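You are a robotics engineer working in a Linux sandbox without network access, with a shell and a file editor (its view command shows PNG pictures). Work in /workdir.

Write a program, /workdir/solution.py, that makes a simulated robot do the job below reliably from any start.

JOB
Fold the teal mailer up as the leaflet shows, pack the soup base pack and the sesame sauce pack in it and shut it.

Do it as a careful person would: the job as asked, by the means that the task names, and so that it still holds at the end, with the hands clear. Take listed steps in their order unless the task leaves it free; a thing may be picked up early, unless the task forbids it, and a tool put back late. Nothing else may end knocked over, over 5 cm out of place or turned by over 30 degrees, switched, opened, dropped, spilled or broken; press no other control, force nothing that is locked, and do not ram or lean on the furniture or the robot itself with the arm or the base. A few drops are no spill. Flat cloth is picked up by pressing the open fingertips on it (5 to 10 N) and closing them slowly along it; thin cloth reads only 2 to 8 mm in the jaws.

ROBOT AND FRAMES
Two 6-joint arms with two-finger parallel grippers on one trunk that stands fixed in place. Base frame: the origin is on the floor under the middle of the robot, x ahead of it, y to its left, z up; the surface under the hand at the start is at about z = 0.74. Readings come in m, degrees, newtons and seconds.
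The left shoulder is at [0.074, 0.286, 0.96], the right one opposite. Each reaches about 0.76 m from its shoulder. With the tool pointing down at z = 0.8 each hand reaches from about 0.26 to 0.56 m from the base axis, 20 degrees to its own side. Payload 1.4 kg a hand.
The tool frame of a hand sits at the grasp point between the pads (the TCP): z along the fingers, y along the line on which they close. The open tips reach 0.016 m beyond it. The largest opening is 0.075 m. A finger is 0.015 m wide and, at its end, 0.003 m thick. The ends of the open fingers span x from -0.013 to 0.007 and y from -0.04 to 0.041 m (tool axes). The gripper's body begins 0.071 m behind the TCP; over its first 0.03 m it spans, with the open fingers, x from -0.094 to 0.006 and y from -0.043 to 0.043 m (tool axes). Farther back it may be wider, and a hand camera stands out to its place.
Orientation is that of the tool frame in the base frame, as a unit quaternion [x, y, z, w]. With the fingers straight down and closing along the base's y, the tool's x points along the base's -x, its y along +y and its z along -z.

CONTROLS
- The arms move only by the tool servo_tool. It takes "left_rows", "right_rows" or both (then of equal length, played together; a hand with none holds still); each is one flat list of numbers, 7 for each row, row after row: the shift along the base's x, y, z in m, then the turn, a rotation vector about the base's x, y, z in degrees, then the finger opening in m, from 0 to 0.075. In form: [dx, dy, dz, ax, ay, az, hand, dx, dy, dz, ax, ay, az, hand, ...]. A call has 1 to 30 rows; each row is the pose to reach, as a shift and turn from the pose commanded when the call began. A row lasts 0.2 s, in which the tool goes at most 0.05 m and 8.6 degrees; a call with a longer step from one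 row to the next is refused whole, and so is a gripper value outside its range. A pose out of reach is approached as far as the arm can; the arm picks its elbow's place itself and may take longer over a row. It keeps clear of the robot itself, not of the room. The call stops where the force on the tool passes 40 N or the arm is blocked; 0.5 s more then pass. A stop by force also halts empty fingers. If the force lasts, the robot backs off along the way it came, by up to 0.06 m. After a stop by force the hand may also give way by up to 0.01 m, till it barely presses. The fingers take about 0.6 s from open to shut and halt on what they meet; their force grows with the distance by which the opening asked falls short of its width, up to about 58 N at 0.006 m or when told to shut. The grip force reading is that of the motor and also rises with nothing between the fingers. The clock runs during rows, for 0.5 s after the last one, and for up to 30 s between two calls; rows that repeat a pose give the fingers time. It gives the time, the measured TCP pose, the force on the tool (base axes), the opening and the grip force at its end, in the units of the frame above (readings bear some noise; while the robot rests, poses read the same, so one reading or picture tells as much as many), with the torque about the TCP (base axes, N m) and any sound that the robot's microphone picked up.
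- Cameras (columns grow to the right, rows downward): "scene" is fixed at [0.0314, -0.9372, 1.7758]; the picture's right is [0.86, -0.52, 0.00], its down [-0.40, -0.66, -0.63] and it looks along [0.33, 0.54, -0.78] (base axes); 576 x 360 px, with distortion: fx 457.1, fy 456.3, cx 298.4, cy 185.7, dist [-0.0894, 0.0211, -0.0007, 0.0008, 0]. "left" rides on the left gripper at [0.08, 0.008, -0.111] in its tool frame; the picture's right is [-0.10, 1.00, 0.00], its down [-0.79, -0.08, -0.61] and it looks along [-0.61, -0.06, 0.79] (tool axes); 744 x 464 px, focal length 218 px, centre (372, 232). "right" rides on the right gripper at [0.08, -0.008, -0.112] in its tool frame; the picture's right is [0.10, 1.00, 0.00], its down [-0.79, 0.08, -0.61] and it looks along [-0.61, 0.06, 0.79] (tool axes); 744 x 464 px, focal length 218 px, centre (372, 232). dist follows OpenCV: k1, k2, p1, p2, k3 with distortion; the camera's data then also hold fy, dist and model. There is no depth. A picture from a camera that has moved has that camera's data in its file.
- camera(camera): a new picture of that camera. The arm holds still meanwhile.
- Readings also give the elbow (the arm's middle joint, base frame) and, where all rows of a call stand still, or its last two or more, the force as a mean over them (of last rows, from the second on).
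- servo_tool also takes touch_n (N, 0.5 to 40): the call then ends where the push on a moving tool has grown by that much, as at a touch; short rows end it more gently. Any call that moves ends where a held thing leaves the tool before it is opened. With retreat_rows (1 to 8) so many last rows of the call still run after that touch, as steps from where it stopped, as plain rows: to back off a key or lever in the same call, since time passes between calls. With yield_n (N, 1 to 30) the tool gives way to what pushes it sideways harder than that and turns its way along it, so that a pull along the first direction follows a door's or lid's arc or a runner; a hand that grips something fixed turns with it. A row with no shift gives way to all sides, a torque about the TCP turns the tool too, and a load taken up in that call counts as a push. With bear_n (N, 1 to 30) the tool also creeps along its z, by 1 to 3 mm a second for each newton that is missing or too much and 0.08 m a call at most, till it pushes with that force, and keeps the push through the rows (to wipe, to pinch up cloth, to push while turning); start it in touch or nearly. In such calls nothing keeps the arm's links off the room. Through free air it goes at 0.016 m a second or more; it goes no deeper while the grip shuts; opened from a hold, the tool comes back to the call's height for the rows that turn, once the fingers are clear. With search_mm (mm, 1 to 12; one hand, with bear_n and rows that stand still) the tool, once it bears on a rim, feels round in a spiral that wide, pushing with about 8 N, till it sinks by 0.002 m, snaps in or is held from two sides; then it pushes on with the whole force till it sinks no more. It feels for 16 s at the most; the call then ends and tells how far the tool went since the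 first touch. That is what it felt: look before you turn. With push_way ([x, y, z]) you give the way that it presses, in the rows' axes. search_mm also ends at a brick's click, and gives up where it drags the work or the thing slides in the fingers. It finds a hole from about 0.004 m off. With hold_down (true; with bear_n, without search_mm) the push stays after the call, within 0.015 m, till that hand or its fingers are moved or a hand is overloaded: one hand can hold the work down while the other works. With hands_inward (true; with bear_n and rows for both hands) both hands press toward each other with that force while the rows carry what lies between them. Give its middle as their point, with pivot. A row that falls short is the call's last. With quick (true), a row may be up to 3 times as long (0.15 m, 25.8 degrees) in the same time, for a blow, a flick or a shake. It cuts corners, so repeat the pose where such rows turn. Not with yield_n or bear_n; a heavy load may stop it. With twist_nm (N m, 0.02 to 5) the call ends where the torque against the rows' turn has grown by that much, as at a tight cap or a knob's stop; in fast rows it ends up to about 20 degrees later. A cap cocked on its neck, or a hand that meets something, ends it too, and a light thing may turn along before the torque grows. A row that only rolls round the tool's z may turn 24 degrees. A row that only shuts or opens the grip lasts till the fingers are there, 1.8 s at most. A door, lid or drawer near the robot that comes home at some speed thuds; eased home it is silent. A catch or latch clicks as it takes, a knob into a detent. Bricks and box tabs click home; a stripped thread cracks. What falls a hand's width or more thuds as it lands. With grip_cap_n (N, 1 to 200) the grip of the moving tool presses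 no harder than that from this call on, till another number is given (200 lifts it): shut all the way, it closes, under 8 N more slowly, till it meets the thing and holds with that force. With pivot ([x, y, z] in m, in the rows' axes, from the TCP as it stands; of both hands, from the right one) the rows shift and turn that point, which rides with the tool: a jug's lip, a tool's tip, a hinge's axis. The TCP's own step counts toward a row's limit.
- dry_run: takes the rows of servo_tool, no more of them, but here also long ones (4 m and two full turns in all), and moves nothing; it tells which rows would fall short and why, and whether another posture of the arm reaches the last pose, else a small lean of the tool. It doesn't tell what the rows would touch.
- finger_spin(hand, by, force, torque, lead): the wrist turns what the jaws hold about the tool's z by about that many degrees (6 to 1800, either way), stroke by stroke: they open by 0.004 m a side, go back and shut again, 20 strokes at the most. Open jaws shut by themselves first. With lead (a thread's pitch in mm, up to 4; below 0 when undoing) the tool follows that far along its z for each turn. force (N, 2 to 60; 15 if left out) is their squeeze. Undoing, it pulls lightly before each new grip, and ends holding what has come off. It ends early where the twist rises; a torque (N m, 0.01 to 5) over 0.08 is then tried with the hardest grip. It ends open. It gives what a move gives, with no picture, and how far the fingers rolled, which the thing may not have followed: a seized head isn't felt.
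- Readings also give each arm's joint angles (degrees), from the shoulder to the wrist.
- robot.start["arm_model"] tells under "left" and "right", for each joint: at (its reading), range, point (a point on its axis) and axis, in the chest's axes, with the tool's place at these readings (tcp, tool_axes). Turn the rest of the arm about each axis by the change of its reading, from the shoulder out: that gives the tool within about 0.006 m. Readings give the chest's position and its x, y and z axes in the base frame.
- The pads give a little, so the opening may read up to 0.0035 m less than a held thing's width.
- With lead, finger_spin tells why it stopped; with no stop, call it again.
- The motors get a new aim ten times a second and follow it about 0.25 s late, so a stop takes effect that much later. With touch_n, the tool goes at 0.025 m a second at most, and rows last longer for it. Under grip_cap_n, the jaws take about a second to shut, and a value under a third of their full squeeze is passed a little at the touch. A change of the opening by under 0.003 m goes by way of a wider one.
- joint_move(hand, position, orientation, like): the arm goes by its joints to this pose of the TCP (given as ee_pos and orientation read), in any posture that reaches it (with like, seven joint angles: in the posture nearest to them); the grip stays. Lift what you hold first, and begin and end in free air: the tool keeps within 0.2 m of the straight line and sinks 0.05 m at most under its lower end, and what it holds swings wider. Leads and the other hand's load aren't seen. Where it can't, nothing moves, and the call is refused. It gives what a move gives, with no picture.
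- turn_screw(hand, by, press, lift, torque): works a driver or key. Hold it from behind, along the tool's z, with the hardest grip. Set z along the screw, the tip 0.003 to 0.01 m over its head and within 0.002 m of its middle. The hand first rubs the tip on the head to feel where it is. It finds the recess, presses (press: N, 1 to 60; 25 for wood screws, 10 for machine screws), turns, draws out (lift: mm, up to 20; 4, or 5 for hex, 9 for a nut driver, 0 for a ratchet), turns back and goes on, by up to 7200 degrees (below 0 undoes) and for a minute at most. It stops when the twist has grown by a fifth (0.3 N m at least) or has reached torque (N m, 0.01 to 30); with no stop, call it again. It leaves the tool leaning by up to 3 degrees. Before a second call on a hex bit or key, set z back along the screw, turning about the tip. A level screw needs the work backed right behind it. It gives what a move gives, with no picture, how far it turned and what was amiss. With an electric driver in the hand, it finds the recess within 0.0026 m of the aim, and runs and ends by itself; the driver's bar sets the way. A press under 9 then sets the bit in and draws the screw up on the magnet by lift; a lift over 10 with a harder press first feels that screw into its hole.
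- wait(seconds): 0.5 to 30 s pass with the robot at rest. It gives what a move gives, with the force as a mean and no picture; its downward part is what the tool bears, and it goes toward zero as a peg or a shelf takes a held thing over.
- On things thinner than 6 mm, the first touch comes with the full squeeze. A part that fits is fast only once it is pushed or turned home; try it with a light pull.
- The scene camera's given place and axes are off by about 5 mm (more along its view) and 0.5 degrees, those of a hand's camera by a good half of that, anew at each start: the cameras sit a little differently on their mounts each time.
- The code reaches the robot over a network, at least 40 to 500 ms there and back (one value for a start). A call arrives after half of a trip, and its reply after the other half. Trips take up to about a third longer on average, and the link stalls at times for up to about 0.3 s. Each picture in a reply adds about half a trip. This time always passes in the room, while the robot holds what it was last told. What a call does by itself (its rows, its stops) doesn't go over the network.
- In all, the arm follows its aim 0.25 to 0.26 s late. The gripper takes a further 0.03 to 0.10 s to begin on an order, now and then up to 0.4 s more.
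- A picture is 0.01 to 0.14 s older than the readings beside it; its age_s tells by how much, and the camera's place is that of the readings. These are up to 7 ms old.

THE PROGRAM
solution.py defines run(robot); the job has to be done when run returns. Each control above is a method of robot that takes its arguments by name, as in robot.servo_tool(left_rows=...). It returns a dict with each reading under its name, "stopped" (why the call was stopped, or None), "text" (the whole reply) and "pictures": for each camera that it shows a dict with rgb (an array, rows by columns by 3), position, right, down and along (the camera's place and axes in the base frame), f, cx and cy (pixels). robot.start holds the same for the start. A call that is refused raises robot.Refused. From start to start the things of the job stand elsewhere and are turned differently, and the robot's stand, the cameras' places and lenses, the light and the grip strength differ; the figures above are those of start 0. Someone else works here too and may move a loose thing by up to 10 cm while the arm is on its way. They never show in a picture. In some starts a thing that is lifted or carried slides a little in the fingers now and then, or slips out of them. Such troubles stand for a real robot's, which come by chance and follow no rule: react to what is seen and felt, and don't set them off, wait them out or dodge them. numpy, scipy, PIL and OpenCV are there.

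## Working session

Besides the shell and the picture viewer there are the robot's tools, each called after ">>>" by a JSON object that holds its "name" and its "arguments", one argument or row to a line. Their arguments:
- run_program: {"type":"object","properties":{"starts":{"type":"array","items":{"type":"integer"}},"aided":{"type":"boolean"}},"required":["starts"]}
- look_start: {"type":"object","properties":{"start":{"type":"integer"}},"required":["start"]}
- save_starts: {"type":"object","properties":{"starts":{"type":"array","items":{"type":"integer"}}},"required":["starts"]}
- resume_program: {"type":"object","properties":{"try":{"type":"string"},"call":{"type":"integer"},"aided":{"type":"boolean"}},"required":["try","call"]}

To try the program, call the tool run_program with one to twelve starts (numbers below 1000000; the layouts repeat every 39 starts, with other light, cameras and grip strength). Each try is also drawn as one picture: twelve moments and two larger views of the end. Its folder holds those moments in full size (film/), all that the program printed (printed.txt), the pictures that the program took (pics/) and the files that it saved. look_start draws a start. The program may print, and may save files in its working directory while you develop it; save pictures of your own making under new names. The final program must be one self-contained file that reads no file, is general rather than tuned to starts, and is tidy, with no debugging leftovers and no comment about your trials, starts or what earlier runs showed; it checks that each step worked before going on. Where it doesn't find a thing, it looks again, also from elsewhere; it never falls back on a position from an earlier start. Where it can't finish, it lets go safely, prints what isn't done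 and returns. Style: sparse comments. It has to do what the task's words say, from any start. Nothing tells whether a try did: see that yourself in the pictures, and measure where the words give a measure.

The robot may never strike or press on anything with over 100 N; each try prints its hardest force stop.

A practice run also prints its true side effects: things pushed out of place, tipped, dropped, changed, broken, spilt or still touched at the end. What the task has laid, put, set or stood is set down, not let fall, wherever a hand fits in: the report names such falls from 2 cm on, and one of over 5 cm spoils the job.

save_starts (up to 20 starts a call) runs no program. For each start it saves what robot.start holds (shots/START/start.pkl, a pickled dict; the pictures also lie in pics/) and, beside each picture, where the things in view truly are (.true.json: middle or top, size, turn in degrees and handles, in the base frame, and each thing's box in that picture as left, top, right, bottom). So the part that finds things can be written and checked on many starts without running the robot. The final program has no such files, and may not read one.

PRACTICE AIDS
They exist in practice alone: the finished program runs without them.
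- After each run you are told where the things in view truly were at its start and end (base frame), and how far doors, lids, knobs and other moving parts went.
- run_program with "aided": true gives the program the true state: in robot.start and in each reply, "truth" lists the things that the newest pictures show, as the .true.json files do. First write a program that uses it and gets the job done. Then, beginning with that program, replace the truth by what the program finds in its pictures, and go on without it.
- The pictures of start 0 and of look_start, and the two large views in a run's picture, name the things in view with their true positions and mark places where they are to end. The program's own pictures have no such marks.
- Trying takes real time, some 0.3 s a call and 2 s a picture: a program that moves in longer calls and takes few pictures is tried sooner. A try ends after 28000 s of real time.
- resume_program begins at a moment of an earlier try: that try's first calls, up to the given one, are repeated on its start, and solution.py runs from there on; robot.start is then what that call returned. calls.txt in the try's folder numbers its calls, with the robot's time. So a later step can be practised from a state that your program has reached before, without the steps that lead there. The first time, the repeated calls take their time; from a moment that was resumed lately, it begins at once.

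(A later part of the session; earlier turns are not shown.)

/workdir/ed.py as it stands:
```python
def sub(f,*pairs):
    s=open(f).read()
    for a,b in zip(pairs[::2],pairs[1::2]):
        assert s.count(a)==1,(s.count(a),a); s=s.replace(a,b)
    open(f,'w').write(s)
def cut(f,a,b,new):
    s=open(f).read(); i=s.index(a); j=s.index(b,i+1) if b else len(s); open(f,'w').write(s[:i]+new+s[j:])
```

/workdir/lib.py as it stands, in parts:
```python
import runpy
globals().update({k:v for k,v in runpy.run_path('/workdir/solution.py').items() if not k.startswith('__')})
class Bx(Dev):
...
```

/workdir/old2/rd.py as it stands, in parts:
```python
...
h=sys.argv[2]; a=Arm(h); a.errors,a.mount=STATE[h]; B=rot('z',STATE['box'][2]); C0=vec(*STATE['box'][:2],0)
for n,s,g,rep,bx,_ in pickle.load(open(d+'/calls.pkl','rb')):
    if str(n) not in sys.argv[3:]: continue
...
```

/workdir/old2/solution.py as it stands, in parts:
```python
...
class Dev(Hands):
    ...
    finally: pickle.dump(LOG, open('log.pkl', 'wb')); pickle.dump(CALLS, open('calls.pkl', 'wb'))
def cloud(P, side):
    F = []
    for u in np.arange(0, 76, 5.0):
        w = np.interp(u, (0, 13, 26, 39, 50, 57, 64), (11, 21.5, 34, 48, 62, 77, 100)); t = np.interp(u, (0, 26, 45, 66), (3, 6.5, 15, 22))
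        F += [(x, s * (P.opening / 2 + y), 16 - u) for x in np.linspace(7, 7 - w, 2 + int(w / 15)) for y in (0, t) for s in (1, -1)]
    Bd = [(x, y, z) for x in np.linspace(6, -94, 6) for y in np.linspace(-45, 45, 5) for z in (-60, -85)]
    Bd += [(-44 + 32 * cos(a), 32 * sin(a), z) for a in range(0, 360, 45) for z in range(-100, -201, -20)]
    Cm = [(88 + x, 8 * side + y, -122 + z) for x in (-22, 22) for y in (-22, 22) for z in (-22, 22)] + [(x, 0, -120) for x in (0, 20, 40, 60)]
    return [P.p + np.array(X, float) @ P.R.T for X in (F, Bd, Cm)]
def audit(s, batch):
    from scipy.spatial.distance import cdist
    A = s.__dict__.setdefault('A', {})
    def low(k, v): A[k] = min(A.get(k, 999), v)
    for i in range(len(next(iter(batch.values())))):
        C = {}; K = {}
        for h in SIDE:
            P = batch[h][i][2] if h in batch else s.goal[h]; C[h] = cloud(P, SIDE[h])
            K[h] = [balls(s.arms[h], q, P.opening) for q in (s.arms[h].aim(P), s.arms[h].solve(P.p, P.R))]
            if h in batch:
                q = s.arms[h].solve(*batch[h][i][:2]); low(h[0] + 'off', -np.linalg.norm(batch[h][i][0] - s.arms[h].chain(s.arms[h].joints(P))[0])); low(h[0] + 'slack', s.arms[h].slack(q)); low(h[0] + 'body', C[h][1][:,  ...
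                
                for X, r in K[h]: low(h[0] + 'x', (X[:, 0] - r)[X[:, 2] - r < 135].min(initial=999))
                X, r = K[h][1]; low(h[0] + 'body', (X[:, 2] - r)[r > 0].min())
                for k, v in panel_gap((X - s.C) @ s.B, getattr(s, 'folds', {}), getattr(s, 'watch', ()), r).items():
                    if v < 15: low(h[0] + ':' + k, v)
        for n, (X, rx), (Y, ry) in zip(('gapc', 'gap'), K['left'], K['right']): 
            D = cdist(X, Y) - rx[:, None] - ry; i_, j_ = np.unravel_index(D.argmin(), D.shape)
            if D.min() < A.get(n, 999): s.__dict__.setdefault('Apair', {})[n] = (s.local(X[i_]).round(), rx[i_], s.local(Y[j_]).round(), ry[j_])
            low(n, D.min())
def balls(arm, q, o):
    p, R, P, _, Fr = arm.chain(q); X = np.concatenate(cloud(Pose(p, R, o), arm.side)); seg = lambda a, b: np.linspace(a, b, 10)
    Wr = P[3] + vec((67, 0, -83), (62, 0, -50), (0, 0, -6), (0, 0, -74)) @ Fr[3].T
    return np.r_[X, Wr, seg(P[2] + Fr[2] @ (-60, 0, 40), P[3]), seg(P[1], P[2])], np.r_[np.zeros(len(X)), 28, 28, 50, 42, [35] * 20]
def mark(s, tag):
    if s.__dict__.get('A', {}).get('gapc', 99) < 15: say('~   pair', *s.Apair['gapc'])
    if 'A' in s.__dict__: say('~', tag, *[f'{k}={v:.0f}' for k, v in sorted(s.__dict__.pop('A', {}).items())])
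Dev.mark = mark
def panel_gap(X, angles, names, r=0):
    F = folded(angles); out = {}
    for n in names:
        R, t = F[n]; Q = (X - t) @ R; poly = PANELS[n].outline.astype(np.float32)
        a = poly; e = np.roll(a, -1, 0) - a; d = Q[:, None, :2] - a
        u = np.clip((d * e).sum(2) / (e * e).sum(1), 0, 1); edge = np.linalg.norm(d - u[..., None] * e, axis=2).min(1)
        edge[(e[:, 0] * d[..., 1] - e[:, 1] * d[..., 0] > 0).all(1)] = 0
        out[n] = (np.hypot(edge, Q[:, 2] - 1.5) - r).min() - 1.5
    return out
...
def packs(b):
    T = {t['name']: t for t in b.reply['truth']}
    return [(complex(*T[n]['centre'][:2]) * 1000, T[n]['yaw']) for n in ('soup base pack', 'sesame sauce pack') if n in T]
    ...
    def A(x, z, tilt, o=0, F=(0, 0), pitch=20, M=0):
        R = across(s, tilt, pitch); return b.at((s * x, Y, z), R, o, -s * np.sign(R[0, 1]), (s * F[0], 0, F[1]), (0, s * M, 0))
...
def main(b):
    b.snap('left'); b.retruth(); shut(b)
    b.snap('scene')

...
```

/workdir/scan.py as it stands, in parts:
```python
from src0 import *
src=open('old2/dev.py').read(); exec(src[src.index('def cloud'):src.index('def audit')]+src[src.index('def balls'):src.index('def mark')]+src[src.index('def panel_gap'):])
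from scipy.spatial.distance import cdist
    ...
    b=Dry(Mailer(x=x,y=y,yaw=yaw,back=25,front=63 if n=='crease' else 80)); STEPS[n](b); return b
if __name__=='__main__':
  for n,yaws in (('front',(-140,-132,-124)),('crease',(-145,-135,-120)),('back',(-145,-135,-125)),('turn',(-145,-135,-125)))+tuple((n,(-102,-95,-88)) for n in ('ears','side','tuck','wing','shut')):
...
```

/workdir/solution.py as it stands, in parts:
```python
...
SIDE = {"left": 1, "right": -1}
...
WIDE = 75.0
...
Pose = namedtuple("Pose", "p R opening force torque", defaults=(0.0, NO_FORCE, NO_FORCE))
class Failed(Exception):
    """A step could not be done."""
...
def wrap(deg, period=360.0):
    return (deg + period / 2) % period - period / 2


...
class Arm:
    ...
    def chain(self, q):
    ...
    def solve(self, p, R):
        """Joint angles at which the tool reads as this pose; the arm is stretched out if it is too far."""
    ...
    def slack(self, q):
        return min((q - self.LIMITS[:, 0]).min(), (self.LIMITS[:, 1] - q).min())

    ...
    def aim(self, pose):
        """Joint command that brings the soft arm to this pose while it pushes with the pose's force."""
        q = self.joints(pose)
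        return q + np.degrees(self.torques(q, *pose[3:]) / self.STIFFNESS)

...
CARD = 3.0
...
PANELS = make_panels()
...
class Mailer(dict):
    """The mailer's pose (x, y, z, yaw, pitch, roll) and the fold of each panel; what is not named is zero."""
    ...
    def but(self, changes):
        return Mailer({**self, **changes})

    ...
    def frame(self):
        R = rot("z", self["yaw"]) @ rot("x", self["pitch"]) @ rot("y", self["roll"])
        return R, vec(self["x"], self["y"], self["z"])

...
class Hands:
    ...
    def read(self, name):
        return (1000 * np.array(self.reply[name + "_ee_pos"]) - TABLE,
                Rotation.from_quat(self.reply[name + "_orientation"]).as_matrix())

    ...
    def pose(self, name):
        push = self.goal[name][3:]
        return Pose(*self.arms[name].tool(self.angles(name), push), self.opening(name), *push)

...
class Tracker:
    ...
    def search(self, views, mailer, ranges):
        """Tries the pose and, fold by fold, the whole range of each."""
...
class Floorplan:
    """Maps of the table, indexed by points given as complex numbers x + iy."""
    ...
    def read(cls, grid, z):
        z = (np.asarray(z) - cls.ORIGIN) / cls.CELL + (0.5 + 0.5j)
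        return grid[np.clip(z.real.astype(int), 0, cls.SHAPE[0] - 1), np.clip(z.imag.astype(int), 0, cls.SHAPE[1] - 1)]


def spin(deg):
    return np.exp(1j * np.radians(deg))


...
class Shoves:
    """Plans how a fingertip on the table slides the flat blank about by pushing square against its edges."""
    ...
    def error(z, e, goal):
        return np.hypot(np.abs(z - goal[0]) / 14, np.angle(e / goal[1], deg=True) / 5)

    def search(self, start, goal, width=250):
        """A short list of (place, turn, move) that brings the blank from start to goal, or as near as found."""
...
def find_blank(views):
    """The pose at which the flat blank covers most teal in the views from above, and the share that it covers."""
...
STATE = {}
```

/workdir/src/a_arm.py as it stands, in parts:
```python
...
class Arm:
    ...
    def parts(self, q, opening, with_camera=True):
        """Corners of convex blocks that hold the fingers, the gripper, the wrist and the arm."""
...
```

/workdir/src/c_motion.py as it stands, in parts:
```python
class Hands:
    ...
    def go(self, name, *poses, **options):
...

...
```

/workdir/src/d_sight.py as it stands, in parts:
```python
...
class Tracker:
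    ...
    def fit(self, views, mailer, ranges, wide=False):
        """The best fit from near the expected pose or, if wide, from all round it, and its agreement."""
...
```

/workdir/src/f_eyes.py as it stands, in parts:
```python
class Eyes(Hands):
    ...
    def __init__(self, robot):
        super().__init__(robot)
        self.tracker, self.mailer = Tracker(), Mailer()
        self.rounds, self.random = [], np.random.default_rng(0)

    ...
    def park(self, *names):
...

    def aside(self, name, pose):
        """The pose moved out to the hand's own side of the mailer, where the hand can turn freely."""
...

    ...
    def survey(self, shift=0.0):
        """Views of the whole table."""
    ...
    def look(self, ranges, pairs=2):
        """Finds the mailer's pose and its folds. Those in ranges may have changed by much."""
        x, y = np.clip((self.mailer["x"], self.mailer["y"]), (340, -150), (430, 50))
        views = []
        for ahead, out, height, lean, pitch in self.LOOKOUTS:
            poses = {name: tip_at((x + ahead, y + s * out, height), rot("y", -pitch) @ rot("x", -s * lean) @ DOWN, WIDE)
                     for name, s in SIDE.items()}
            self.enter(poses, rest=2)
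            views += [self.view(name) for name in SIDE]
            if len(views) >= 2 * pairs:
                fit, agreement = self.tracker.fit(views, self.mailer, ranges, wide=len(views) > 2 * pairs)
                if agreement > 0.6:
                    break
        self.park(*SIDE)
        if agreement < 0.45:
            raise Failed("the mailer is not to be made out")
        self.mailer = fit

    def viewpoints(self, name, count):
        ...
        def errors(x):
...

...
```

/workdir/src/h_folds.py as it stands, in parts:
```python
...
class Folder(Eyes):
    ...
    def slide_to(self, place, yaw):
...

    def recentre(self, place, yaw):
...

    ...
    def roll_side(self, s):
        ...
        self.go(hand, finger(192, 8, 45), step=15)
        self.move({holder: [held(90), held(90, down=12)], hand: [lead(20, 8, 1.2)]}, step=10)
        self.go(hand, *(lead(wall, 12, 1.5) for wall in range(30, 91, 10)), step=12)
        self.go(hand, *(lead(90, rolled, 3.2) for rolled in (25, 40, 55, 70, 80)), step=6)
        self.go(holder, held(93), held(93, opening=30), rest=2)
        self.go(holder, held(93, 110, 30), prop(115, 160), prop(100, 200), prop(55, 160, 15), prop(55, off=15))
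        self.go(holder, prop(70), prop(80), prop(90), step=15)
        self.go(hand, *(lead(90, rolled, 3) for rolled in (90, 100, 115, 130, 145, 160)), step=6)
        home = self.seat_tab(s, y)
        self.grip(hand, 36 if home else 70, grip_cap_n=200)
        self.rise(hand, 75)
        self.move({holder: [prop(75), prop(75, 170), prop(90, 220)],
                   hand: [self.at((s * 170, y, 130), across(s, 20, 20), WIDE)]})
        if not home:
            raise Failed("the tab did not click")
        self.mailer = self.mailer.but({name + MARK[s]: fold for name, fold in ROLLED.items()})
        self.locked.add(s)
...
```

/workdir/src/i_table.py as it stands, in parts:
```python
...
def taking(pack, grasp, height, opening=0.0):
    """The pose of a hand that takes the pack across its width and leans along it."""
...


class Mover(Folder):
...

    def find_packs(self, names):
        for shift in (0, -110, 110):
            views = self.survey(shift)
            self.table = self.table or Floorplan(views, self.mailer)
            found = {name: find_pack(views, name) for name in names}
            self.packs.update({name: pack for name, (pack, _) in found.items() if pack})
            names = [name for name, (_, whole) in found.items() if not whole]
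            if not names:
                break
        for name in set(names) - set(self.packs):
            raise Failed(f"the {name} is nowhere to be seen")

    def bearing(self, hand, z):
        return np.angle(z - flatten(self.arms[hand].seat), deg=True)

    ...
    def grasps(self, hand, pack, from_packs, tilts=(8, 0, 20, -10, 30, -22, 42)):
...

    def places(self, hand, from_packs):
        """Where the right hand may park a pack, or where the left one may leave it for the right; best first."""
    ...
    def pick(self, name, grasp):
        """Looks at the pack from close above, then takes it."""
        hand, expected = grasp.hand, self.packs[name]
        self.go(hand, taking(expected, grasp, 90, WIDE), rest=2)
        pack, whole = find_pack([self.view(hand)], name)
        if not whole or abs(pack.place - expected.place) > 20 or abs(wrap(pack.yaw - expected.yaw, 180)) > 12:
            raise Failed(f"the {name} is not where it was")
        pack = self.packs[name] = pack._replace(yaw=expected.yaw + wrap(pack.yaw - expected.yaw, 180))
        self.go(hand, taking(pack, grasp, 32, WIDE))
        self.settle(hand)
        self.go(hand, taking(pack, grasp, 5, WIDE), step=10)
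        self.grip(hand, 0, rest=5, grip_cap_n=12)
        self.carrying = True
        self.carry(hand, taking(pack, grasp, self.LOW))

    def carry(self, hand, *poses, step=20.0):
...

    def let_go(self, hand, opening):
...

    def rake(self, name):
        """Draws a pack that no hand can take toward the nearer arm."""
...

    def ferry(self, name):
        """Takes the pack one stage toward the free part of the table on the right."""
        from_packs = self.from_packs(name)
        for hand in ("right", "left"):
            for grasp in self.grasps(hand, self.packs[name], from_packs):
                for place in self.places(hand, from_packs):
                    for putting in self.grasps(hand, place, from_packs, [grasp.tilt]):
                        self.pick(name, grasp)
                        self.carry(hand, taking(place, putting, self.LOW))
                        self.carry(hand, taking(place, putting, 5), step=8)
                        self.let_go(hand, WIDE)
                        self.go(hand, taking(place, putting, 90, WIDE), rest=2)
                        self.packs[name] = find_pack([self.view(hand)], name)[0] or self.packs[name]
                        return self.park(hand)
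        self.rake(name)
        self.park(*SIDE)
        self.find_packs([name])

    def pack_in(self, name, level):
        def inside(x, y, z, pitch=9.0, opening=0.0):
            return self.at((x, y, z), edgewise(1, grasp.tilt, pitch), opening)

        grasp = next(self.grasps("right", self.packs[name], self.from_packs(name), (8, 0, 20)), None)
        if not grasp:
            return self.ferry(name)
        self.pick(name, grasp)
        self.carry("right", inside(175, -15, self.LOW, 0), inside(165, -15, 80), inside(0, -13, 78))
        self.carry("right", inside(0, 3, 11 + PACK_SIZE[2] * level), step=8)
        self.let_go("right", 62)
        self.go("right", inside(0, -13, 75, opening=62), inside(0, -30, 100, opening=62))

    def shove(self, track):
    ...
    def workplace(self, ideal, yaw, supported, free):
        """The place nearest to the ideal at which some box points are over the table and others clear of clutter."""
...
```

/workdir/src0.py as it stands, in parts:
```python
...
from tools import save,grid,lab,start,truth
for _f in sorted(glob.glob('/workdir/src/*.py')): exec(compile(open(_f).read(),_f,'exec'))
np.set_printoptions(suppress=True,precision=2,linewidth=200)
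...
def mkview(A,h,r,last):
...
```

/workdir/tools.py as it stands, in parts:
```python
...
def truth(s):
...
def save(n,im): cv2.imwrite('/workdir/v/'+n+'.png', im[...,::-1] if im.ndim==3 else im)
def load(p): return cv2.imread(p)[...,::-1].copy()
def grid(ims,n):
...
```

```bash
cd /workdir && cat > /tmp/e.py <<'E'
from ed import *
f='src/f_eyes.py'
sub(f,'self.rounds, self.random = [], np.random.default_rng(0)','self.rounds, self.views, self.random = [], [], np.random.default_rng(0)',
'        self.mailer = fit\n','        self.mailer, self.views = fit, views\n')
f='src/i_table.py'
cut(f,'    def find_packs','    def bearing','''    def find_packs(self):
        """Searches the table for the packs whose place is not known."""
        for shift in (0, -110, 110):
            lost = PACK_IS_YELLOW.keys() - self.packs.keys()
            if lost:
                views = self.survey(shift)
                self.table = self.table or Floorplan(views, self.mailer)
                for name in lost:
                    pack, whole = find_pack(views, name)
                    if whole:
                        self.packs[name] = pack
        if len(self.packs) < len(PACK_IS_YELLOW):
            raise Failed("a pack is nowhere to be seen")

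''')
sub(f,'hand, expected = grasp.hand, self.packs[name]','hand, expected = grasp.hand, self.packs.pop(name)',
'pack = self.packs[name] = pack._replace','pack = pack._replace',
'''        pack = self.packs[name]
        hand = "left" if''','''        pack = self.packs.pop(name)
        hand = "left" if''',
'''                        self.packs[name] = find_pack([self.view(hand)], name)[0] or self.packs[name]
                        return self.park(hand)
        self.rake(name)
        self.park(*SIDE)
        self.find_packs([name])
''','''XXX''')
cut(f,'    def ferry','    def pack_in','''    def put_down(self, name, place, grasp):
        hand = grasp.hand
        self.carry(hand, taking(place, grasp, self.LOW))
        self.carry(hand, taking(place, grasp, 5), step=8)
        self.let_go(hand, WIDE)
        self.go(hand, taking(place, grasp, 90, WIDE), rest=2)
        pack, whole = find_pack([self.view(hand)], name)
        if whole:
            self.packs[name] = pack
        self.park(hand)

    def ferry(self, name):
        """Takes the pack one stage toward the free part of the table on the right."""
        from_packs = self.from_packs(name)
        for hand in ("right", "left"):
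            for grasp in self.grasps(hand, self.packs[name], from_packs):
                for place in self.places(hand, from_packs):
                    for putting in self.grasps(hand, place, from_packs, [grasp.tilt]):
                        self.pick(name, grasp)
                        return self.put_down(name, place, putting)
        self.rake(name)

''')
E
PYTHONPATH=. python3 /tmp/e.py
cat > src/j_job.py <<'E'


class Job(Mover):
    """The steps in their order, each repeated until the pictures show that it is done."""

    def __init__(self, robot):
        super().__init__(robot)
        self.packed, self.place, self.undone = [], None, ""

    def back_off(self):
        """Lets go of what the hands press or pinch, and draws them back."""
        self.carrying = False
        for name in SIDE:
            try:
                p, R, opening = self.goal[name][:3]
                self.go(name, Pose(p, R, opening), Pose(p, R, min(WIDE, self.opening(name) + 30)), rest=3, grip_cap_n=200)
                away = Pose(p - 70 * R[:, 2] + (0, 0, 20), R, self.goal[name].opening)
                self.go(name, away, self.aside(name, away))
                self.park(name)
            except (Failed, self.robot.Refused):
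                continue

    def until(self, what, done, action, check=None, tries=5):
        self.undone = what
        for _ in range(tries):
            for part in filter(None, (action, check)) if not done() else ():
                try:
                    part()
                except (Failed, self.robot.Refused) as trouble:
                    print(f"Trying to {what}: {trouble}")
                    self.back_off()
        if not done():
            raise Failed("it did not work in several tries")

    def lying(self):
        return complex(self.mailer["x"], self.mailer["y"]), spin(self.mailer["yaw"])

    def off_place(self):
        return Shoves.error(*self.lying(), (self.place[0], spin(self.place[1])))

    def find_mailer(self):
        self.mailer, share = find_blank(self.survey(self.random.uniform(-60, 60)))
        if share < 0.4:
            raise Failed("no flat blank is in sight")
        self.calibrate()

    def shove_blank(self):
        goal = self.place[0], spin(self.place[1])
        for z, e, (*_, track) in Shoves(self.table, map(corners, self.packs.values())).search(self.lying(), goal)[:1]:
            shifts, turns = _
            self.slide_to(z + e * shifts[-1], np.angle(e * turns[-1], deg=True))
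            return self.shove(z + e * track)
        if self.off_place() < 3:
            self.place = self.lying()[0], self.mailer["yaw"]

    def unparked(self):
        return [name for name in PACK_IS_YELLOW if name not in self.packs or self.packs[name].place.imag > self.PARKED]

    def park_pack(self):
        self.find_packs()
        for name in sorted(self.unparked(), key=lambda name: abs(self.packs[name].place + 300j))[:1]:
            self.ferry(name)

    def fold(self, what, action, done, ranges):
        """One step on the mailer, which is first drawn back to its place if it has wandered."""
        def act():
            if self.off_place() < 1.2:
                action()
            elif self.mailer["front"] > 45:
                self.recentre(*self.place)
            else:
                self.shove_blank()

        walls = (80, 95) if self.locked else (0, 100)
        self.until(what, done, act, partial(self.look, dict(back=walls, front=walls, **ranges)), 7)

    def past(self, angle, *names):
        return lambda: all(self.mailer[name] > angle for name in names)

    def pack(self, name):
        def action():
            self.find_packs()
            self.pack_in(name, len(self.packed))

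        def done():
            pack, whole = find_pack(self.views, name, CARD + PACK_SIZE[2] * len(self.packed))
            if whole and abs(pack.place - self.lying()[0]) < 35:
                self.packs[name] = pack
                return True

        self.fold(f"put the {name} in", action, done, {})
        self.packed.append(name)

    def prepare(self):
        self.until("find the mailer", lambda: self.rounds, self.find_mailer, partial(self.look, {}, 1), 3)

    def clear(self):
        self.until("set the packs aside", lambda: not self.unparked(), self.park_pack, tries=16)

    def bring(self):
        self.place = self.workplace(360 - 25j, -134, (-45 - 125j, -195 + 30j, -195 - 15j, 30 - 30j),
                                    (-51 + 262j, -126 + 185j, -210 + 46j))
        self.look({}, 1)
        self.until("bring the blank between the arms", lambda: self.off_place() < 1, self.shove_blank,
                   partial(self.look, {}, 1), 40)

    def tune(self):
        self.until("calibrate the arms", lambda: self.rounds[1:], self.calibrate, partial(self.look, {}), 3)

    def front(self):
        self.fold("raise the front wall", self.raise_front, self.past(45, "front"), {})

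    def crease(self):
        self.fold("crease the front wall", self.crease_front, self.past(72, "front"), {})

    def back(self):
        self.fold("raise the back wall", self.raise_back, self.past(58, "back"), {})
        self.place = self.workplace(380 - 38j, -95, (-88 - 42j, 88 - 42j), (-126 + 185j, 126 + 185j))

    def ears(self, s):
        ears = ["front ear" + MARK[s], "back ear" + MARK[s]]
        self.fold("fold the ears in", partial(self.fold_ears, s), self.past(65, *ears), dict.fromkeys(ears, (0, 110)))

    def side(self, s):
        ranges = {name + MARK[s]: (0, 100) for name in ("outer", "top", "inner")}
        self.fold("roll the side walls over", partial(self.roll_side, s), lambda: s in self.locked, ranges)

    def tuck(self):
        self.fold("bend the tuck flap", self.bend_tuck, self.past(60, "tuck"), dict(tuck=(0, 110)))

    def wing(self, s):
        wing = "wing" + MARK[s]
        self.fold("bend the wings", partial(self.bend_wing, s), self.past(78, wing), {wing: (0, 120)})

    def shut(self):
        self.fold("shut the lid", self.shut_lid, self.past(84, "lid"), dict(lid=(0, 92)))

    def steps(self):
        return [self.prepare, self.clear, self.bring, self.tune, self.front, self.crease, self.back,
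                *(partial(step, s) for step in (self.ears, self.side) for s in MARK),
                *(partial(self.pack, name) for name in PACK_IS_YELLOW), self.tuck,
                *(partial(self.wing, s) for s in MARK), self.shut]


def run(robot):
    job = Job(robot)
    try:
        for step in job.steps():
            step()
    except (Failed, robot.Refused) as trouble:
        job.back_off()
        print(f"Not done: could not {job.undone} ({trouble}); the steps after that are left undone too.")
    else:
        print("The mailer is folded, packed and shut.")
E
cat > dev.py <<'E'


import base64, pickle, traceback, zlib, time as _time
np.set_printoptions(suppress=True, precision=1, linewidth=200)
LOG, LOOKS, SNAPS, CALLS = [], [], [], []
def say(*a, **k):
    with open('log.txt', 'a') as f: f.write(' '.join(map(str, a)) + '\n')
print = lambda *a: say('  PRINT', *a)
NAMES = {'front wall': 'front', 'back wall': 'back', 'lid': 'lid', 'tuck flap': 'tuck'}
for w, m in (('right', '+'), ('left', '-')): NAMES.update({f'{w} front ear': 'front ear' + m, f'{w} back ear': 'back ear' + m, f'{w} lid wing': 'wing' + m, f'{w} outer wall': 'outer' + m, f'{w} wall top': 'top' + m, f'{w} inner wall': 'inner' + m})
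def short(k): return ''.join(w[0] for w in k.split()) + k[-1] if ' ' in k else k[0] + k[-1] if k[-1] in '+-' else k[:2]
def true_state(things):
    T = {t['name']: t for t in things or []}; m = Mailer()
    if 'teal mailer' in T:
        t = T['teal mailer']; A = [(0, 0)]; Bb = [t['centre'][:2]]
        for n, xy in (('back wall', (0, 51.5)), ('front wall', (0, -51.5)), ('left outer wall', (-88.5, 0)), ('right outer wall', (88.5, 0))):
            if 'teal mailer ' + n in T: A.append(xy); Bb.append(T['teal mailer ' + n]['pivot'][:2])
        a = np.array(A) @ [1, 1j]; c = np.array(Bb) @ [1000, 1000j]
        z = ((c - c.mean()) * np.conj(a - a.mean())).sum() + 3300 * np.exp(1j * np.radians(t['yaw'])); z /= abs(z); o = c.mean() - z * a.mean()
        m.update(x=o.real, y=o.imag, yaw=np.angle(z, deg=True), tilt=t['tilt'])
    for n, t in T.items():
        if n[12:] in NAMES and 'now' in t: m[NAMES[n[12:]]] = t['now']
    return m, {n[:4]: (round(1000 * t['centre'][0]), round(1000 * t['centre'][1]), round(1000 * t['centre'][2] - 740), round(t['yaw']), t['tilt']) for n, t in T.items() if n.endswith('pack') and 'goal' not in n}
class Spy:
    def __init__(s, robot): s.r = robot; s.start = robot.start; s.Refused = robot.Refused; s.last = robot.start; s.n = STATE.get('n', 0); s.truth = robot.start.get('truth')
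    def __getattr__(s, name):
        def call(**kw):
            s.n += 1; r = getattr(s.r, name)(**kw); s.truth = r.get('truth')
            if name == 'camera':
                c = dict(r['pictures'][kw['camera']]); c['rgb'] = cv2.imencode('.png', np.asarray(c['rgb'], np.uint8))[1]
                LOG.append([kw['camera'], c, s.truth, {k: v for k, v in s.last.items() if k not in ('pictures', 'truth', 'text')}, s.n])
            elif name != 'dry_run':
                s.last = r
                extra = [l for l in r['text'].split('\n') if l and not l.startswith(('time', 'left_', 'right_', 'chest', 'stops so far', 'left joints', 'right joints'))]
                if extra: say('  !!', s.n, str(extra)[:230])
            return r
        return call
class Quit(Exception): pass
class Dev(Job):
    def send(s, batch, options):
        ok = Job.send(s, batch, options)
        import sys; f = sys._getframe(1); chain = []
        while f and len(chain) < 2:
            if f.f_code.co_name not in ('move', 'go', 'grip', 'wrapped', 'carry'): chain.append(f'{f.f_code.co_name}:{f.f_lineno}')
            f = f.f_back
        CALLS.append(dict(n=s.robot.n, at=chain, hands=list(batch), goal={k: tuple(v) for k, v in s.goal.items()}, pose={k: tuple(s.pose(k)) for k in SIDE}, reply={k: v for k, v in s.reply.items() if k not in ('pictures', 'truth')}, truth=[dict(t) for t in true_state(s.robot.truth)], mailer=dict(s.mailer)))
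        return ok
    def view(s, name):
        v = Job.view(s, name); LOG[-1].append({h: a.errors.copy() for h, a in s.arms.items()}); return v
    def look(s, ranges, pairs=2):
        k, before, t0 = len(LOG), dict(s.mailer), _time.process_time(); fit = s.tracker.fit; got = []
        s.tracker.fit = lambda *a, **kw: (got.append(fit(*a, **kw)), got[-1])[1]
        try: Job.look(s, ranges, pairs)
        finally:
            del s.tracker.fit
            T, P = true_state([t for l in LOG[k:] for t in l[2] or []]); m = s.mailer
            LOOKS.append(dict(pics=range(k, len(LOG)), before=before, ranges=ranges, fit=dict(m), truth=dict(T), n=s.robot.n, what=s.undone))
            folds = ' '.join(f"{short(k)}={m[k]:.0f}" + (f"({T[k]:.0f})" if k in T and abs(T[k] - m[k]) > 3 else '') for k in PANELS if (abs(m[k]) > 4 or abs(T[k]) > 4) and not (k[-1] in [MARK[x] for x in s.locked] and 'wing' not in k and k not in ranges))
            err = (m['x'] - T['x'], m['y'] - T['y'], wrap(m['yaw'] - T['yaw'])) if 'x' in T else (0, 0, 0)
            say(f"  look{len(LOOKS) - 1} {s.robot.n} ({m['x']:.0f},{m['y']:.0f},{m['yaw']:.0f})", 'err(%.1f,%.1f,%.1f)' % err if T else '', folds, 'q', *[f'{g[1]:.2f}' for g in got], f"tilt{T['tilt']}" if T['tilt'] else '')
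            if OPT.get('rescue') and T and (max(map(abs, err)) > 5 or any(abs(T[k] - m[k]) > 14 for k in ranges if k in T)):
                say('  RESCUE'); T.pop('tilt', 0); s.mailer = m.but(T)
    def adjust(s, rounds):
        e, m = Job.adjust(s, rounds); say('  misfit', len(m), '%.1f %.1f' % (np.median(m), m.max())); return e, m
    def snapshot(s, k):
        d = {n: v for n, v in s.__dict__.items() if n not in ('robot', 'reply', 'tracker', 'arms', 'views', 'table', 'sent', 'goal', 'mailer', 'packs')}
        SNAPS.append(pickle.dumps(dict(n=s.robot.n, step=k, d=d, errors={h: a.errors for h, a in s.arms.items()}, table=s.table and {n: np.float16(v) for n, v in s.table.__dict__.items()}, sent={h: tuple(v) for h, v in s.sent.items()}, goal={h: tuple(v) for h, v in s.goal.items()}, mailer=dict(s.mailer), packs={n: tuple(p) for n, p in s.packs.items()})))
def _wrap(name):
    def wrapped(s, *a, **k):
        fmt = lambda x: '(' + ','.join(map(fmt, x)) + ')' if isinstance(x, tuple) else fmt((x[0], x[-1])) if isinstance(x, np.ndarray) else x[:5] if isinstance(x, str) else f'{x:.0f}'
        if name not in ('put_down', 'back_off', 'pick'): s.snapshot(s.k)
        say(s.robot.n, name, *map(fmt, a), true_state(s.robot.truth)[1] or '' if name in ('pick', 'rake', 'bend_tuck') else '', fmt(s.packs[a[0]]) if name in ('pick', 'rake') else '')
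        return getattr(Job, name)(s, *a, **k)
    setattr(Dev, name, wrapped)
for _n in 'calibrate pick put_down rake shove recentre raise_front crease_front raise_back fold_ears roll_side pack_in bend_tuck bend_wing shut_lid back_off'.split(): _wrap(_n)
def run(robot):
    robot = Spy(robot)
    try:
        if 'left_ee_pos' not in robot.start: robot.start = robot.wait(seconds=0.5)
        b = Dev(robot); b.k = 0
        if STATE:
            b.__dict__.update(STATE['d']); b.mailer = Mailer(STATE['mailer']); b.packs = {n: Pack(*p) for n, p in STATE['packs'].items()}
            for h in SIDE: b.arms[h].errors = STATE['errors'][h]; b.sent[h] = Pose(*STATE['sent'][h]); b.goal[h] = Pose(*STATE['goal'][h])
            if STATE['table']: b.table = Floorplan.__new__(Floorplan); b.table.__dict__.update({n: np.float32(v) for n, v in STATE['table'].items()})
        if 'main' in globals(): main(b)
        for k, step in list(enumerate(b.steps()))[STATE.get('step', 0):OPT.get('stop')]:
            b.k = k; step()
        say('DONE', robot.n, 'time', robot.last['time'], 'cpu %.0f' % _time.process_time())
    except Quit: pass
    except Failed as e: say('FAILED', robot.n, b.undone, e)
    except Exception: say('EXC', *[l.strip()[:170] + '\n' for l in traceback.format_exc().split('\n') if l.strip(' ~^')][-9:])
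    finally: pickle.dump(dict(log=LOG, looks=LOOKS), open('log.pkl', 'wb')); pickle.dump(dict(snaps=SNAPS, calls=CALLS), open('calls.pkl', 'wb'))
E
cat > mk.py <<'E'
"""mk.py [key=value ...] [from=RUN:CALL] [x=file] | final"""
import sys,glob,pickle,zlib,base64
src=''.join(open(f).read() for f in sorted(glob.glob('src/*.py')))
if sys.argv[1:]!=['final']:
    opt=dict(a.split('=') for a in sys.argv[1:]); state='{}'
    if 'from' in opt:
        r,n=opt.pop('from').split(':'); d=glob.glob(f'runs/{r}*')[0] if '_' not in r else 'runs/'+r.replace('_','_start')
        S=[s for s in pickle.load(open(d+'/calls.pkl','rb'))['snaps'] if pickle.loads(s)['n']==int(n)][0]
        state=f"pickle.loads(zlib.decompress(base64.b64decode({base64.b64encode(zlib.compress(S))!r})))"; print(d,n)
    extra=open(opt.pop('x')).read() if 'x' in opt else ''
    src+=open('dev.py').read()+extra+f"\nOPT = { {k:int(v) for k,v in opt.items()} }\nSTATE = {state}\n"
open('solution.py','w').write(src); exec(compile(src,'solution.py','exec'),{})
E
cat > dry.py <<'E'
"""Kinematic dry run with perfect vision, with an audit of transit moves."""
from src0 import *
import os
old=open('old2/dev.py').read(); exec(old[old.index('def cloud'):old.index('def audit')]+old[old.index('def balls'):old.index('def mark')]+old[old.index('def panel_gap'):])
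from scipy.spatial.distance import cdist
class R0:
    class Refused(Exception): pass
    start=start(0)
class Dry(Job):
    audit=True
    def __init__(s): Job.__init__(s,R0); s.low={}; s.rows_=0; s.ncalls=0
    def send(s,batch,options):
        f=sys._getframe(1); chain=[]
        while f and len(chain)<2:
            if f.f_code.co_name not in ('move','go','grip','carry'): chain.append(f.f_code.co_name)
            f=f.f_back
        n=len(next(iter(batch.values()))); s.rows_+=n; s.ncalls+=1; s.heard='click'
        key=s.undone[:14]+':'+'<'.join(chain)
        def low(k,v,lim):
            if v<lim: L=s.low.setdefault(key,{}); L[k]=min(L.get(k,999),round(v))
        for i in range(n):
            for h in batch: s.sent[h],s.goal[h]=batch[h][i]
            if not s.audit: continue
            K={h:balls(s.arms[h],s.arms[h].solve(*s.goal[h][:2]),s.goal[h].opening) for h in SIDE}; B,o=s.mailer.frame()
            for h in batch:
                X,r=K[h]; low(h[0]+'slack',s.arms[h].slack(s.arms[h].aim(s.goal[h])),1); low(h[0]+'x',(X[:,0]-r)[X[:,2]-r<135].min(initial=999),178)
                if chain[0] in ('enter','park','survey','pack_in','pick') and s.mailer['front']:
                    for k,v in panel_gap((X-o)@B,s.mailer,PANELS,r).items(): low(h[0]+':'+k,v,14)
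            (X,r),(Y,t)=K.values(); low('gap',(cdist(X,Y)-r[:,None]-t).min(),16)
        return True
    def settle(s,h): pass
    def miss(s,h): return np.zeros(3)
    def wait(s,t): pass
    def opening(s,h): return {'seat_tab':8,'carry':52}.get(sys._getframe(1).f_code.co_name,2)
    def view(s,h): return None
    def calibrate(s): s.rounds.append(0)
    def back_off(s): raise
def simulate(b,first=1,last=None):
    global find_pack
    b.tracker.fit=lambda v,m,r,wide:(m,1)
    def find_pack(views,name,base=0):
        L=sys._getframe(1).f_locals
        if base: return Pack(b.lying()[0],0),name not in b.packs or abs(b.packs[name].place-b.lying()[0])<1
        return L.get('expected') or L.get('place') or raked[name],True
    raked={}; ev=[]
    for n in 'pick put_down rake shove'.split():
        def w(*a,n=n):
            if n=='rake': p=b.packs[a[0]]; raked[a[0]]=p._replace(place=p.place-90*spin(b.bearing('left' if p.place.imag>0 else 'right',p.place)))
            ev.append({'pick':lambda:f' {a[1].hand[0]}{a[1].tilt}','put_down':lambda:f'>{a[1].place:.0f}','rake':lambda:' RAKE','shove':lambda:'.'}[n]()); return getattr(Job,n)(b,*a)
        setattr(b,n,w)
    b.park(*SIDE); b.low={}
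    try:
        for st in b.steps()[first:last]: st()
    except Failed as e: ev.append(f' FAILED {b.undone} {e}')
    return ''.join(ev)
if __name__=='__main__':
  for s in map(int,sys.argv[2:]):
    d=f'runs/070_start{s}/'; L=pickle.load(open(d+'log.pkl','rb')); C=pickle.load(open(d+'cal.pkl','rb'))
    b=Dry(); b.mailer=Mailer(C['mailer']); b.rounds=[0]
    for h in SIDE: b.arms[h].errors=C['errors'][h]
    views=[mkview(b.arms,l[1],l[2],l[3]) for l in L[-5:]]; b.table=Floorplan(views,b.mailer); T=truth(s)
    b.packs={n:Pack(complex(*T[n]['centre'][:2])*1000,T[n]['yaw']) for n in PACK_IS_YELLOW}
    t=time.time(); print(s,simulate(b,1,int(sys.argv[1])),b.place,b.ncalls,b.rows_,round(time.time()-t))
    for k,v in b.low.items(): print('   ',k,*[f'{a}={c}' for a,c in v.items()])
E
python3 mk.py && python3 dry.py 3 19 17 6 27 30 33 14 26
```

```text
Traceback (most recent call last):
  File "/workdir/dry.py", line 63, in <module>
    t=time.time(); print(s,simulate(b,1,int(sys.argv[1])),b.place,b.ncalls,b.rows_,round(time.time()-t))
                           ~~~~~~~~^^^^^^^^^^^^^^^^^^^^^^
  File "/workdir/dry.py", line 53, in simulate
    for st in b.steps()[first:last]: st()
                                     ~~^^
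  File "/workdir/src/j_job.py", line 98, in clear
    self.until("set the packs aside", lambda: not self.unparked(), self.park_pack, tries=16)
    ~~~~~~~~~~^^^^^^^^^^^^^^^^^^^^^^^^^^^^^^^^^^^^^^^^^^^^^^^^^^^^^^^^^^^^^^^^^^^^^^^^^^^^^^
  File "/workdir/src/j_job.py", line 28, in until
    part()
    ~~~~^^
  File "/workdir/src/j_job.py", line 62, in park_pack
    self.ferry(name)
    ~~~~~~~~~~^^^^^^
  File "/workdir/src/i_table.py", line 140, in ferry
    self.pick(name, grasp)
    ~~~~~~~~~^^^^^^^^^^^^^
  File "/workdir/dry.py", line 49, in w
    ev.append({'pick':lambda:f' {a[1].hand[0]}{a[1].tilt}','put_down':lambda:f'>{a[1].place:.0f}','rake':lambda:' RAKE','shove':lambda:'.'}[n]()); return getattr(Job,n)(b,*a)
                                                                                                                                                          ~~~~~~~~~~~~~~^^^^^^
  File "/workdir/src/i_table.py", line 84, in pick
    pack, whole = find_pack([self.view(hand)], name)
                  ~~~~~~~~~^^^^^^^^^^^^^^^^^^^^^^^^^
  File "/workdir/src/e_room.py", line 160, in find_pack
    masks, cells = [pack_pixels(view, name) for view in views], Floorplan.cells()
                    ~~~~~~~~~~~^^^^^^^^^^^^
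  File "/workdir/src/e_room.py", line 154, in pack_pixels
    coloured = (view.blue < -0.08) & (0.32 * view.red + 0.68 * view.blue < -0.2)
                ^^^^^^^^^
AttributeError: 'NoneType' object has no attribute 'blue'
```

```bash
cd /workdir && python3 - <<'E'
from ed import *
sub('dry.py','    global find_pack\n','','    raked={}; ev=[]\n','    raked={}; ev=[]; sys.modules["src0"].find_pack=find_pack\n')
E
python3 dry.py 3 19 17 6 27 30 33 14 26
```

```text
Trying to set the packs aside: the left hand cannot reach that far
19  r8>390-640j RAKE FAILED set the packs aside the left hand cannot reach that far None 15 146 1
17  r30>420-450j l8>380+0j r8>535-395j...... (np.complex128(335-25j), -134) 79 714 5
    bring the blan:shove<w rx=146 lx=153
6  r8>495-455j l8>380+0j r8>545-375j..... (np.complex128(375-65j), -134) 72 629 4
27  r8>410-600j l30>380+0j r8>290-510j.... (np.complex128(360-65j), -134) 65 578 4
    set the packs :enter<look rslack=-3
    set the packs :park<look rslack=-2
    bring the blan:enter<look rslack=-4
    bring the blan:park<look rslack=-2
30  r8>335-615j l42>380+0j r0>265-530j..... (np.complex128(360-25j), -134) 72 641 4
    set the packs :put_down<w rx=170
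    set the packs :let_go<put_down rx=170
    set the packs :enter<look rslack=0
    set the packs :park<look rslack=1
    bring the blan:enter<look rslack=0
    bring the blan:park<look rslack=1
Trying to set the packs aside: the left hand cannot reach that far
33  RAKE FAILED set the packs aside the left hand cannot reach that far None 2 24 0
    set the packs :rake<w lx=113
14  r0>420-450j RAKE l-10>375+30j r8>345-550j.... (np.complex128(360-25j), -134) 71 680 4
    set the packs :survey<find_packs lslack=-3 rslack=0
Trying to set the packs aside: the left hand cannot reach that far
26  RAKE FAILED set the packs aside the left hand cannot reach that far None 2 24 0
    set the packs :rake<w lx=76
```

```bash
cd /workdir && cat > /tmp/t.py <<'E'
from dry import *
b=Dry()
for P in (Pack(263+189j,-10),Pack(205+155j,-46),Pack(688+5j,-2),Pack(253+30j,7),Pack(248+146j,-109)):
  print(P)
  for h in SIDE:
    a=b.arms[h]
    for flip in (0,180):
      out=[]
      for t in (-45,-34,-22,-10,0,20,42,46):
        p=taking(P,Grasp(h,flip,t),5,75); q=a.aim(p); q2=a.aim(p._replace(p=p.p+(0,0,85))); X=np.concatenate(a.parts(q,75)[2:5])
        j=lambda q:np.minimum(q-a.LIMITS[:,0],a.LIMITS[:,1]-q).argmin()
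        if a.slack(q)>-15: out.append(f'{t}:{a.slack(q):.0f}j{j(q)}/{a.slack(q2):.0f}j{j(q2)} x{X[X[:,2]<140,0].min():.0f}')
      if out: print(' ',h,flip,*out,sep=' | ')
E
PYTHONPATH=. python3 /tmp/t.py
```

```text
Traceback (most recent call last):
  File "/tmp/t.py", line 1, in <module>
    from dry import *
  File "/workdir/dry.py", line 2, in <module>
    from src0 import *
  File "/workdir/src0.py", line 2, in <module>
    from tools import save,grid,lab,start,truth
  File "/workdir/tools.py", line 1, in <module>
    import pickle, json, numpy as np, cv2
ModuleNotFoundError: No module named 'cv2'
```

```bash
cd /workdir && python3 - <<'E'
from src0 import *
L=pickle.load(open('runs/070_start26/log.pkl','rb'))
ims=[l[2]['pictures'][l[1]]['rgb'] for l in (L[-5],L[-3],L[-1])]
save('a',grid([ims[0][::-1,::-1],ims[1][::-1,::-1],ims[2]],2))
E
```

```text
(no output)
```

View /workdir/v/a.png

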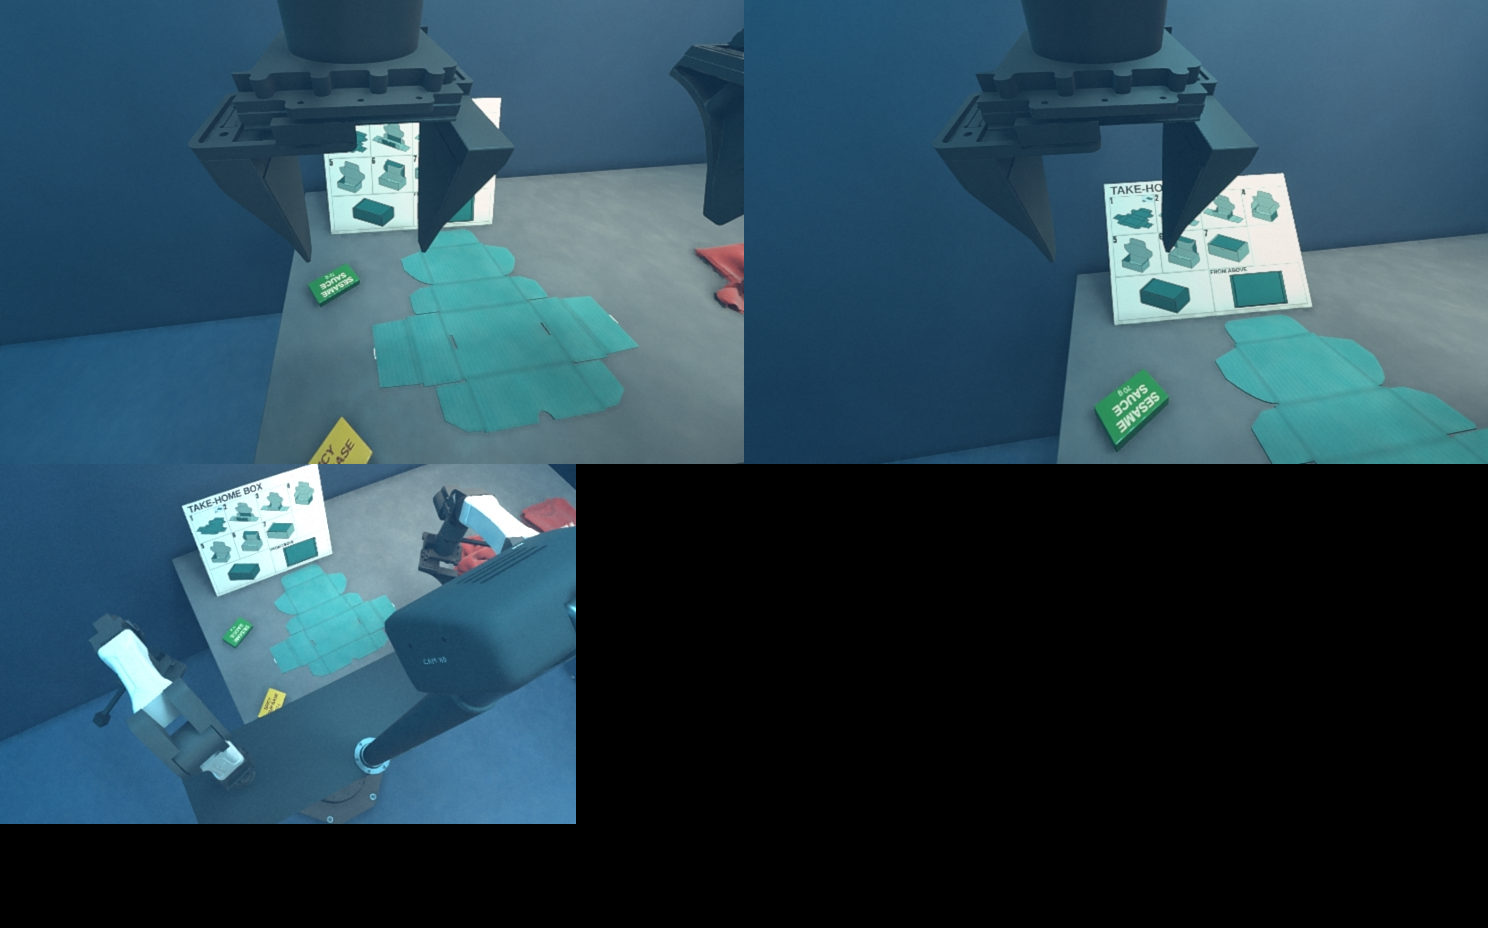

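```bash
cd /workdir && python3 - < /tmp/t.py
```

```text
Pack(place=(263+189j), yaw=-10)
  | left | 0 | -45:11j3/1j3 x293 | -34:25j3/11j3 x272 | -22:39j3/23j3 x244 | -10:52j2/34j3 x175 | 0:42j2/44j3 x154 | 20:21j2/30j2 x106 | 42:-4j2/8j2 x54 | 46:-7j2/5j2 x51
  | right | 0 | 0:-6j2/-17j2 x148 | 20:17j2/-2j2 x103 | 42:22j2/10j3 x51 | 46:21j2/9j3 x49
  | right | 180 | -45:12j2/13j2 x46 | -34:20j2/14j3 x67 | -22:23j2/13j3 x124 | -10:21j2/8j2 x140 | 0:17j2/-2j2 x157 | 20:-6j2/-17j2 x181
Pack(place=(205+155j), yaw=-46)
  | left | 0 | -45:15j3/4j3 x188 | -34:28j3/14j3 x181 | -22:41j3/25j3 x172 | -10:46j2/36j3 x135 | 0:36j2/43j2 x120 | 20:15j2/25j2 x86 | 42:-14j2/3j2 x49
  | right | 0 | -45:16j5/16j5 x188 | -34:14j5/14j5 x181 | -22:11j5/11j5 x172 | -10:8j5/8j5 x123 | 0:5j5/5j5 x108 | 20:-4j5/-4j5 x75
  | right | 180 | -10:13j2/-4j3 x80 | 0:28j3/13j3 x92 | 20:48j3/33j3 x112 | 42:48j4/48j4 x155 | 46:44j4/44j4 x160
Pack(place=(688+5j), yaw=-2)
  | left | 0 | 42:-10j2/-17j2 x468 | 46:1j2/-5j2 x475
  | right | 0 | 46:-8j2/-13j2 x467
Pack(place=(253+30j), yaw=7)
  | left | 0 | -45:10j3/0j3 x285 | -34:23j3/11j3 x261 | -22:36j3/22j3 x233 | -10:47j3/32j3 x163 | 0:55j3/38j3 x142 | 20:51j2/50j3 x94 | 42:41j5/41j5 x41 | 46:38j5/38j5 x38
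  | left | 180 | -45:29j5/29j5 x37 | -34:24j5/24j5 x58 | -22:18j5/18j5 x116 | -10:12j5/12j5 x132 | 0:7j5/7j5 x149 | 20:-5j5/-5j5 x177
  | right | 0 | -34:4j3/-7j3 x263 | -22:22j3/9j3 x235 | -10:36j3/22j3 x165 | 0:47j3/32j3 x144 | 20:64j2/50j3 x96 | 42:49j2/49j4 x43 | 46:45j4/45j4 x40
  | right | 180 | -45:10j5/10j5 x37 | -34:8j5/8j5 x58 | -22:5j5/5j5 x116 | -10:1j5/1j5 x132 | 0:-3j5/-3j5 x149 | 20:-13j5/-13j5 x177
Pack(place=(248+146j), yaw=-109)
  | left | 0 | -45:31j3/18j3 x141 | -34:42j3/26j3 x142 | -22:52j3/34j3 x146 | -10:44j2/40j3 x151 | 0:39j2/44j3 x157 | 20:31j2/39j2 x166 | 42:19j5/19j5 x186 | 46:15j5/15j5 x188
  | left | 180 | -45:39j2/38j2 x201 | -34:34j2/36j2 x198 | -22:30j2/35j5 x194 | -10:26j5/26j5 x190 | 0:18j5/18j5 x184 | 20:2j5/2j5 x169
  | right | 180 | 0:7j2/-8j2 x186 | 20:62j2/48j3 x174 | 42:54j2/58j2 x156 | 46:50j2/53j2 x154
```

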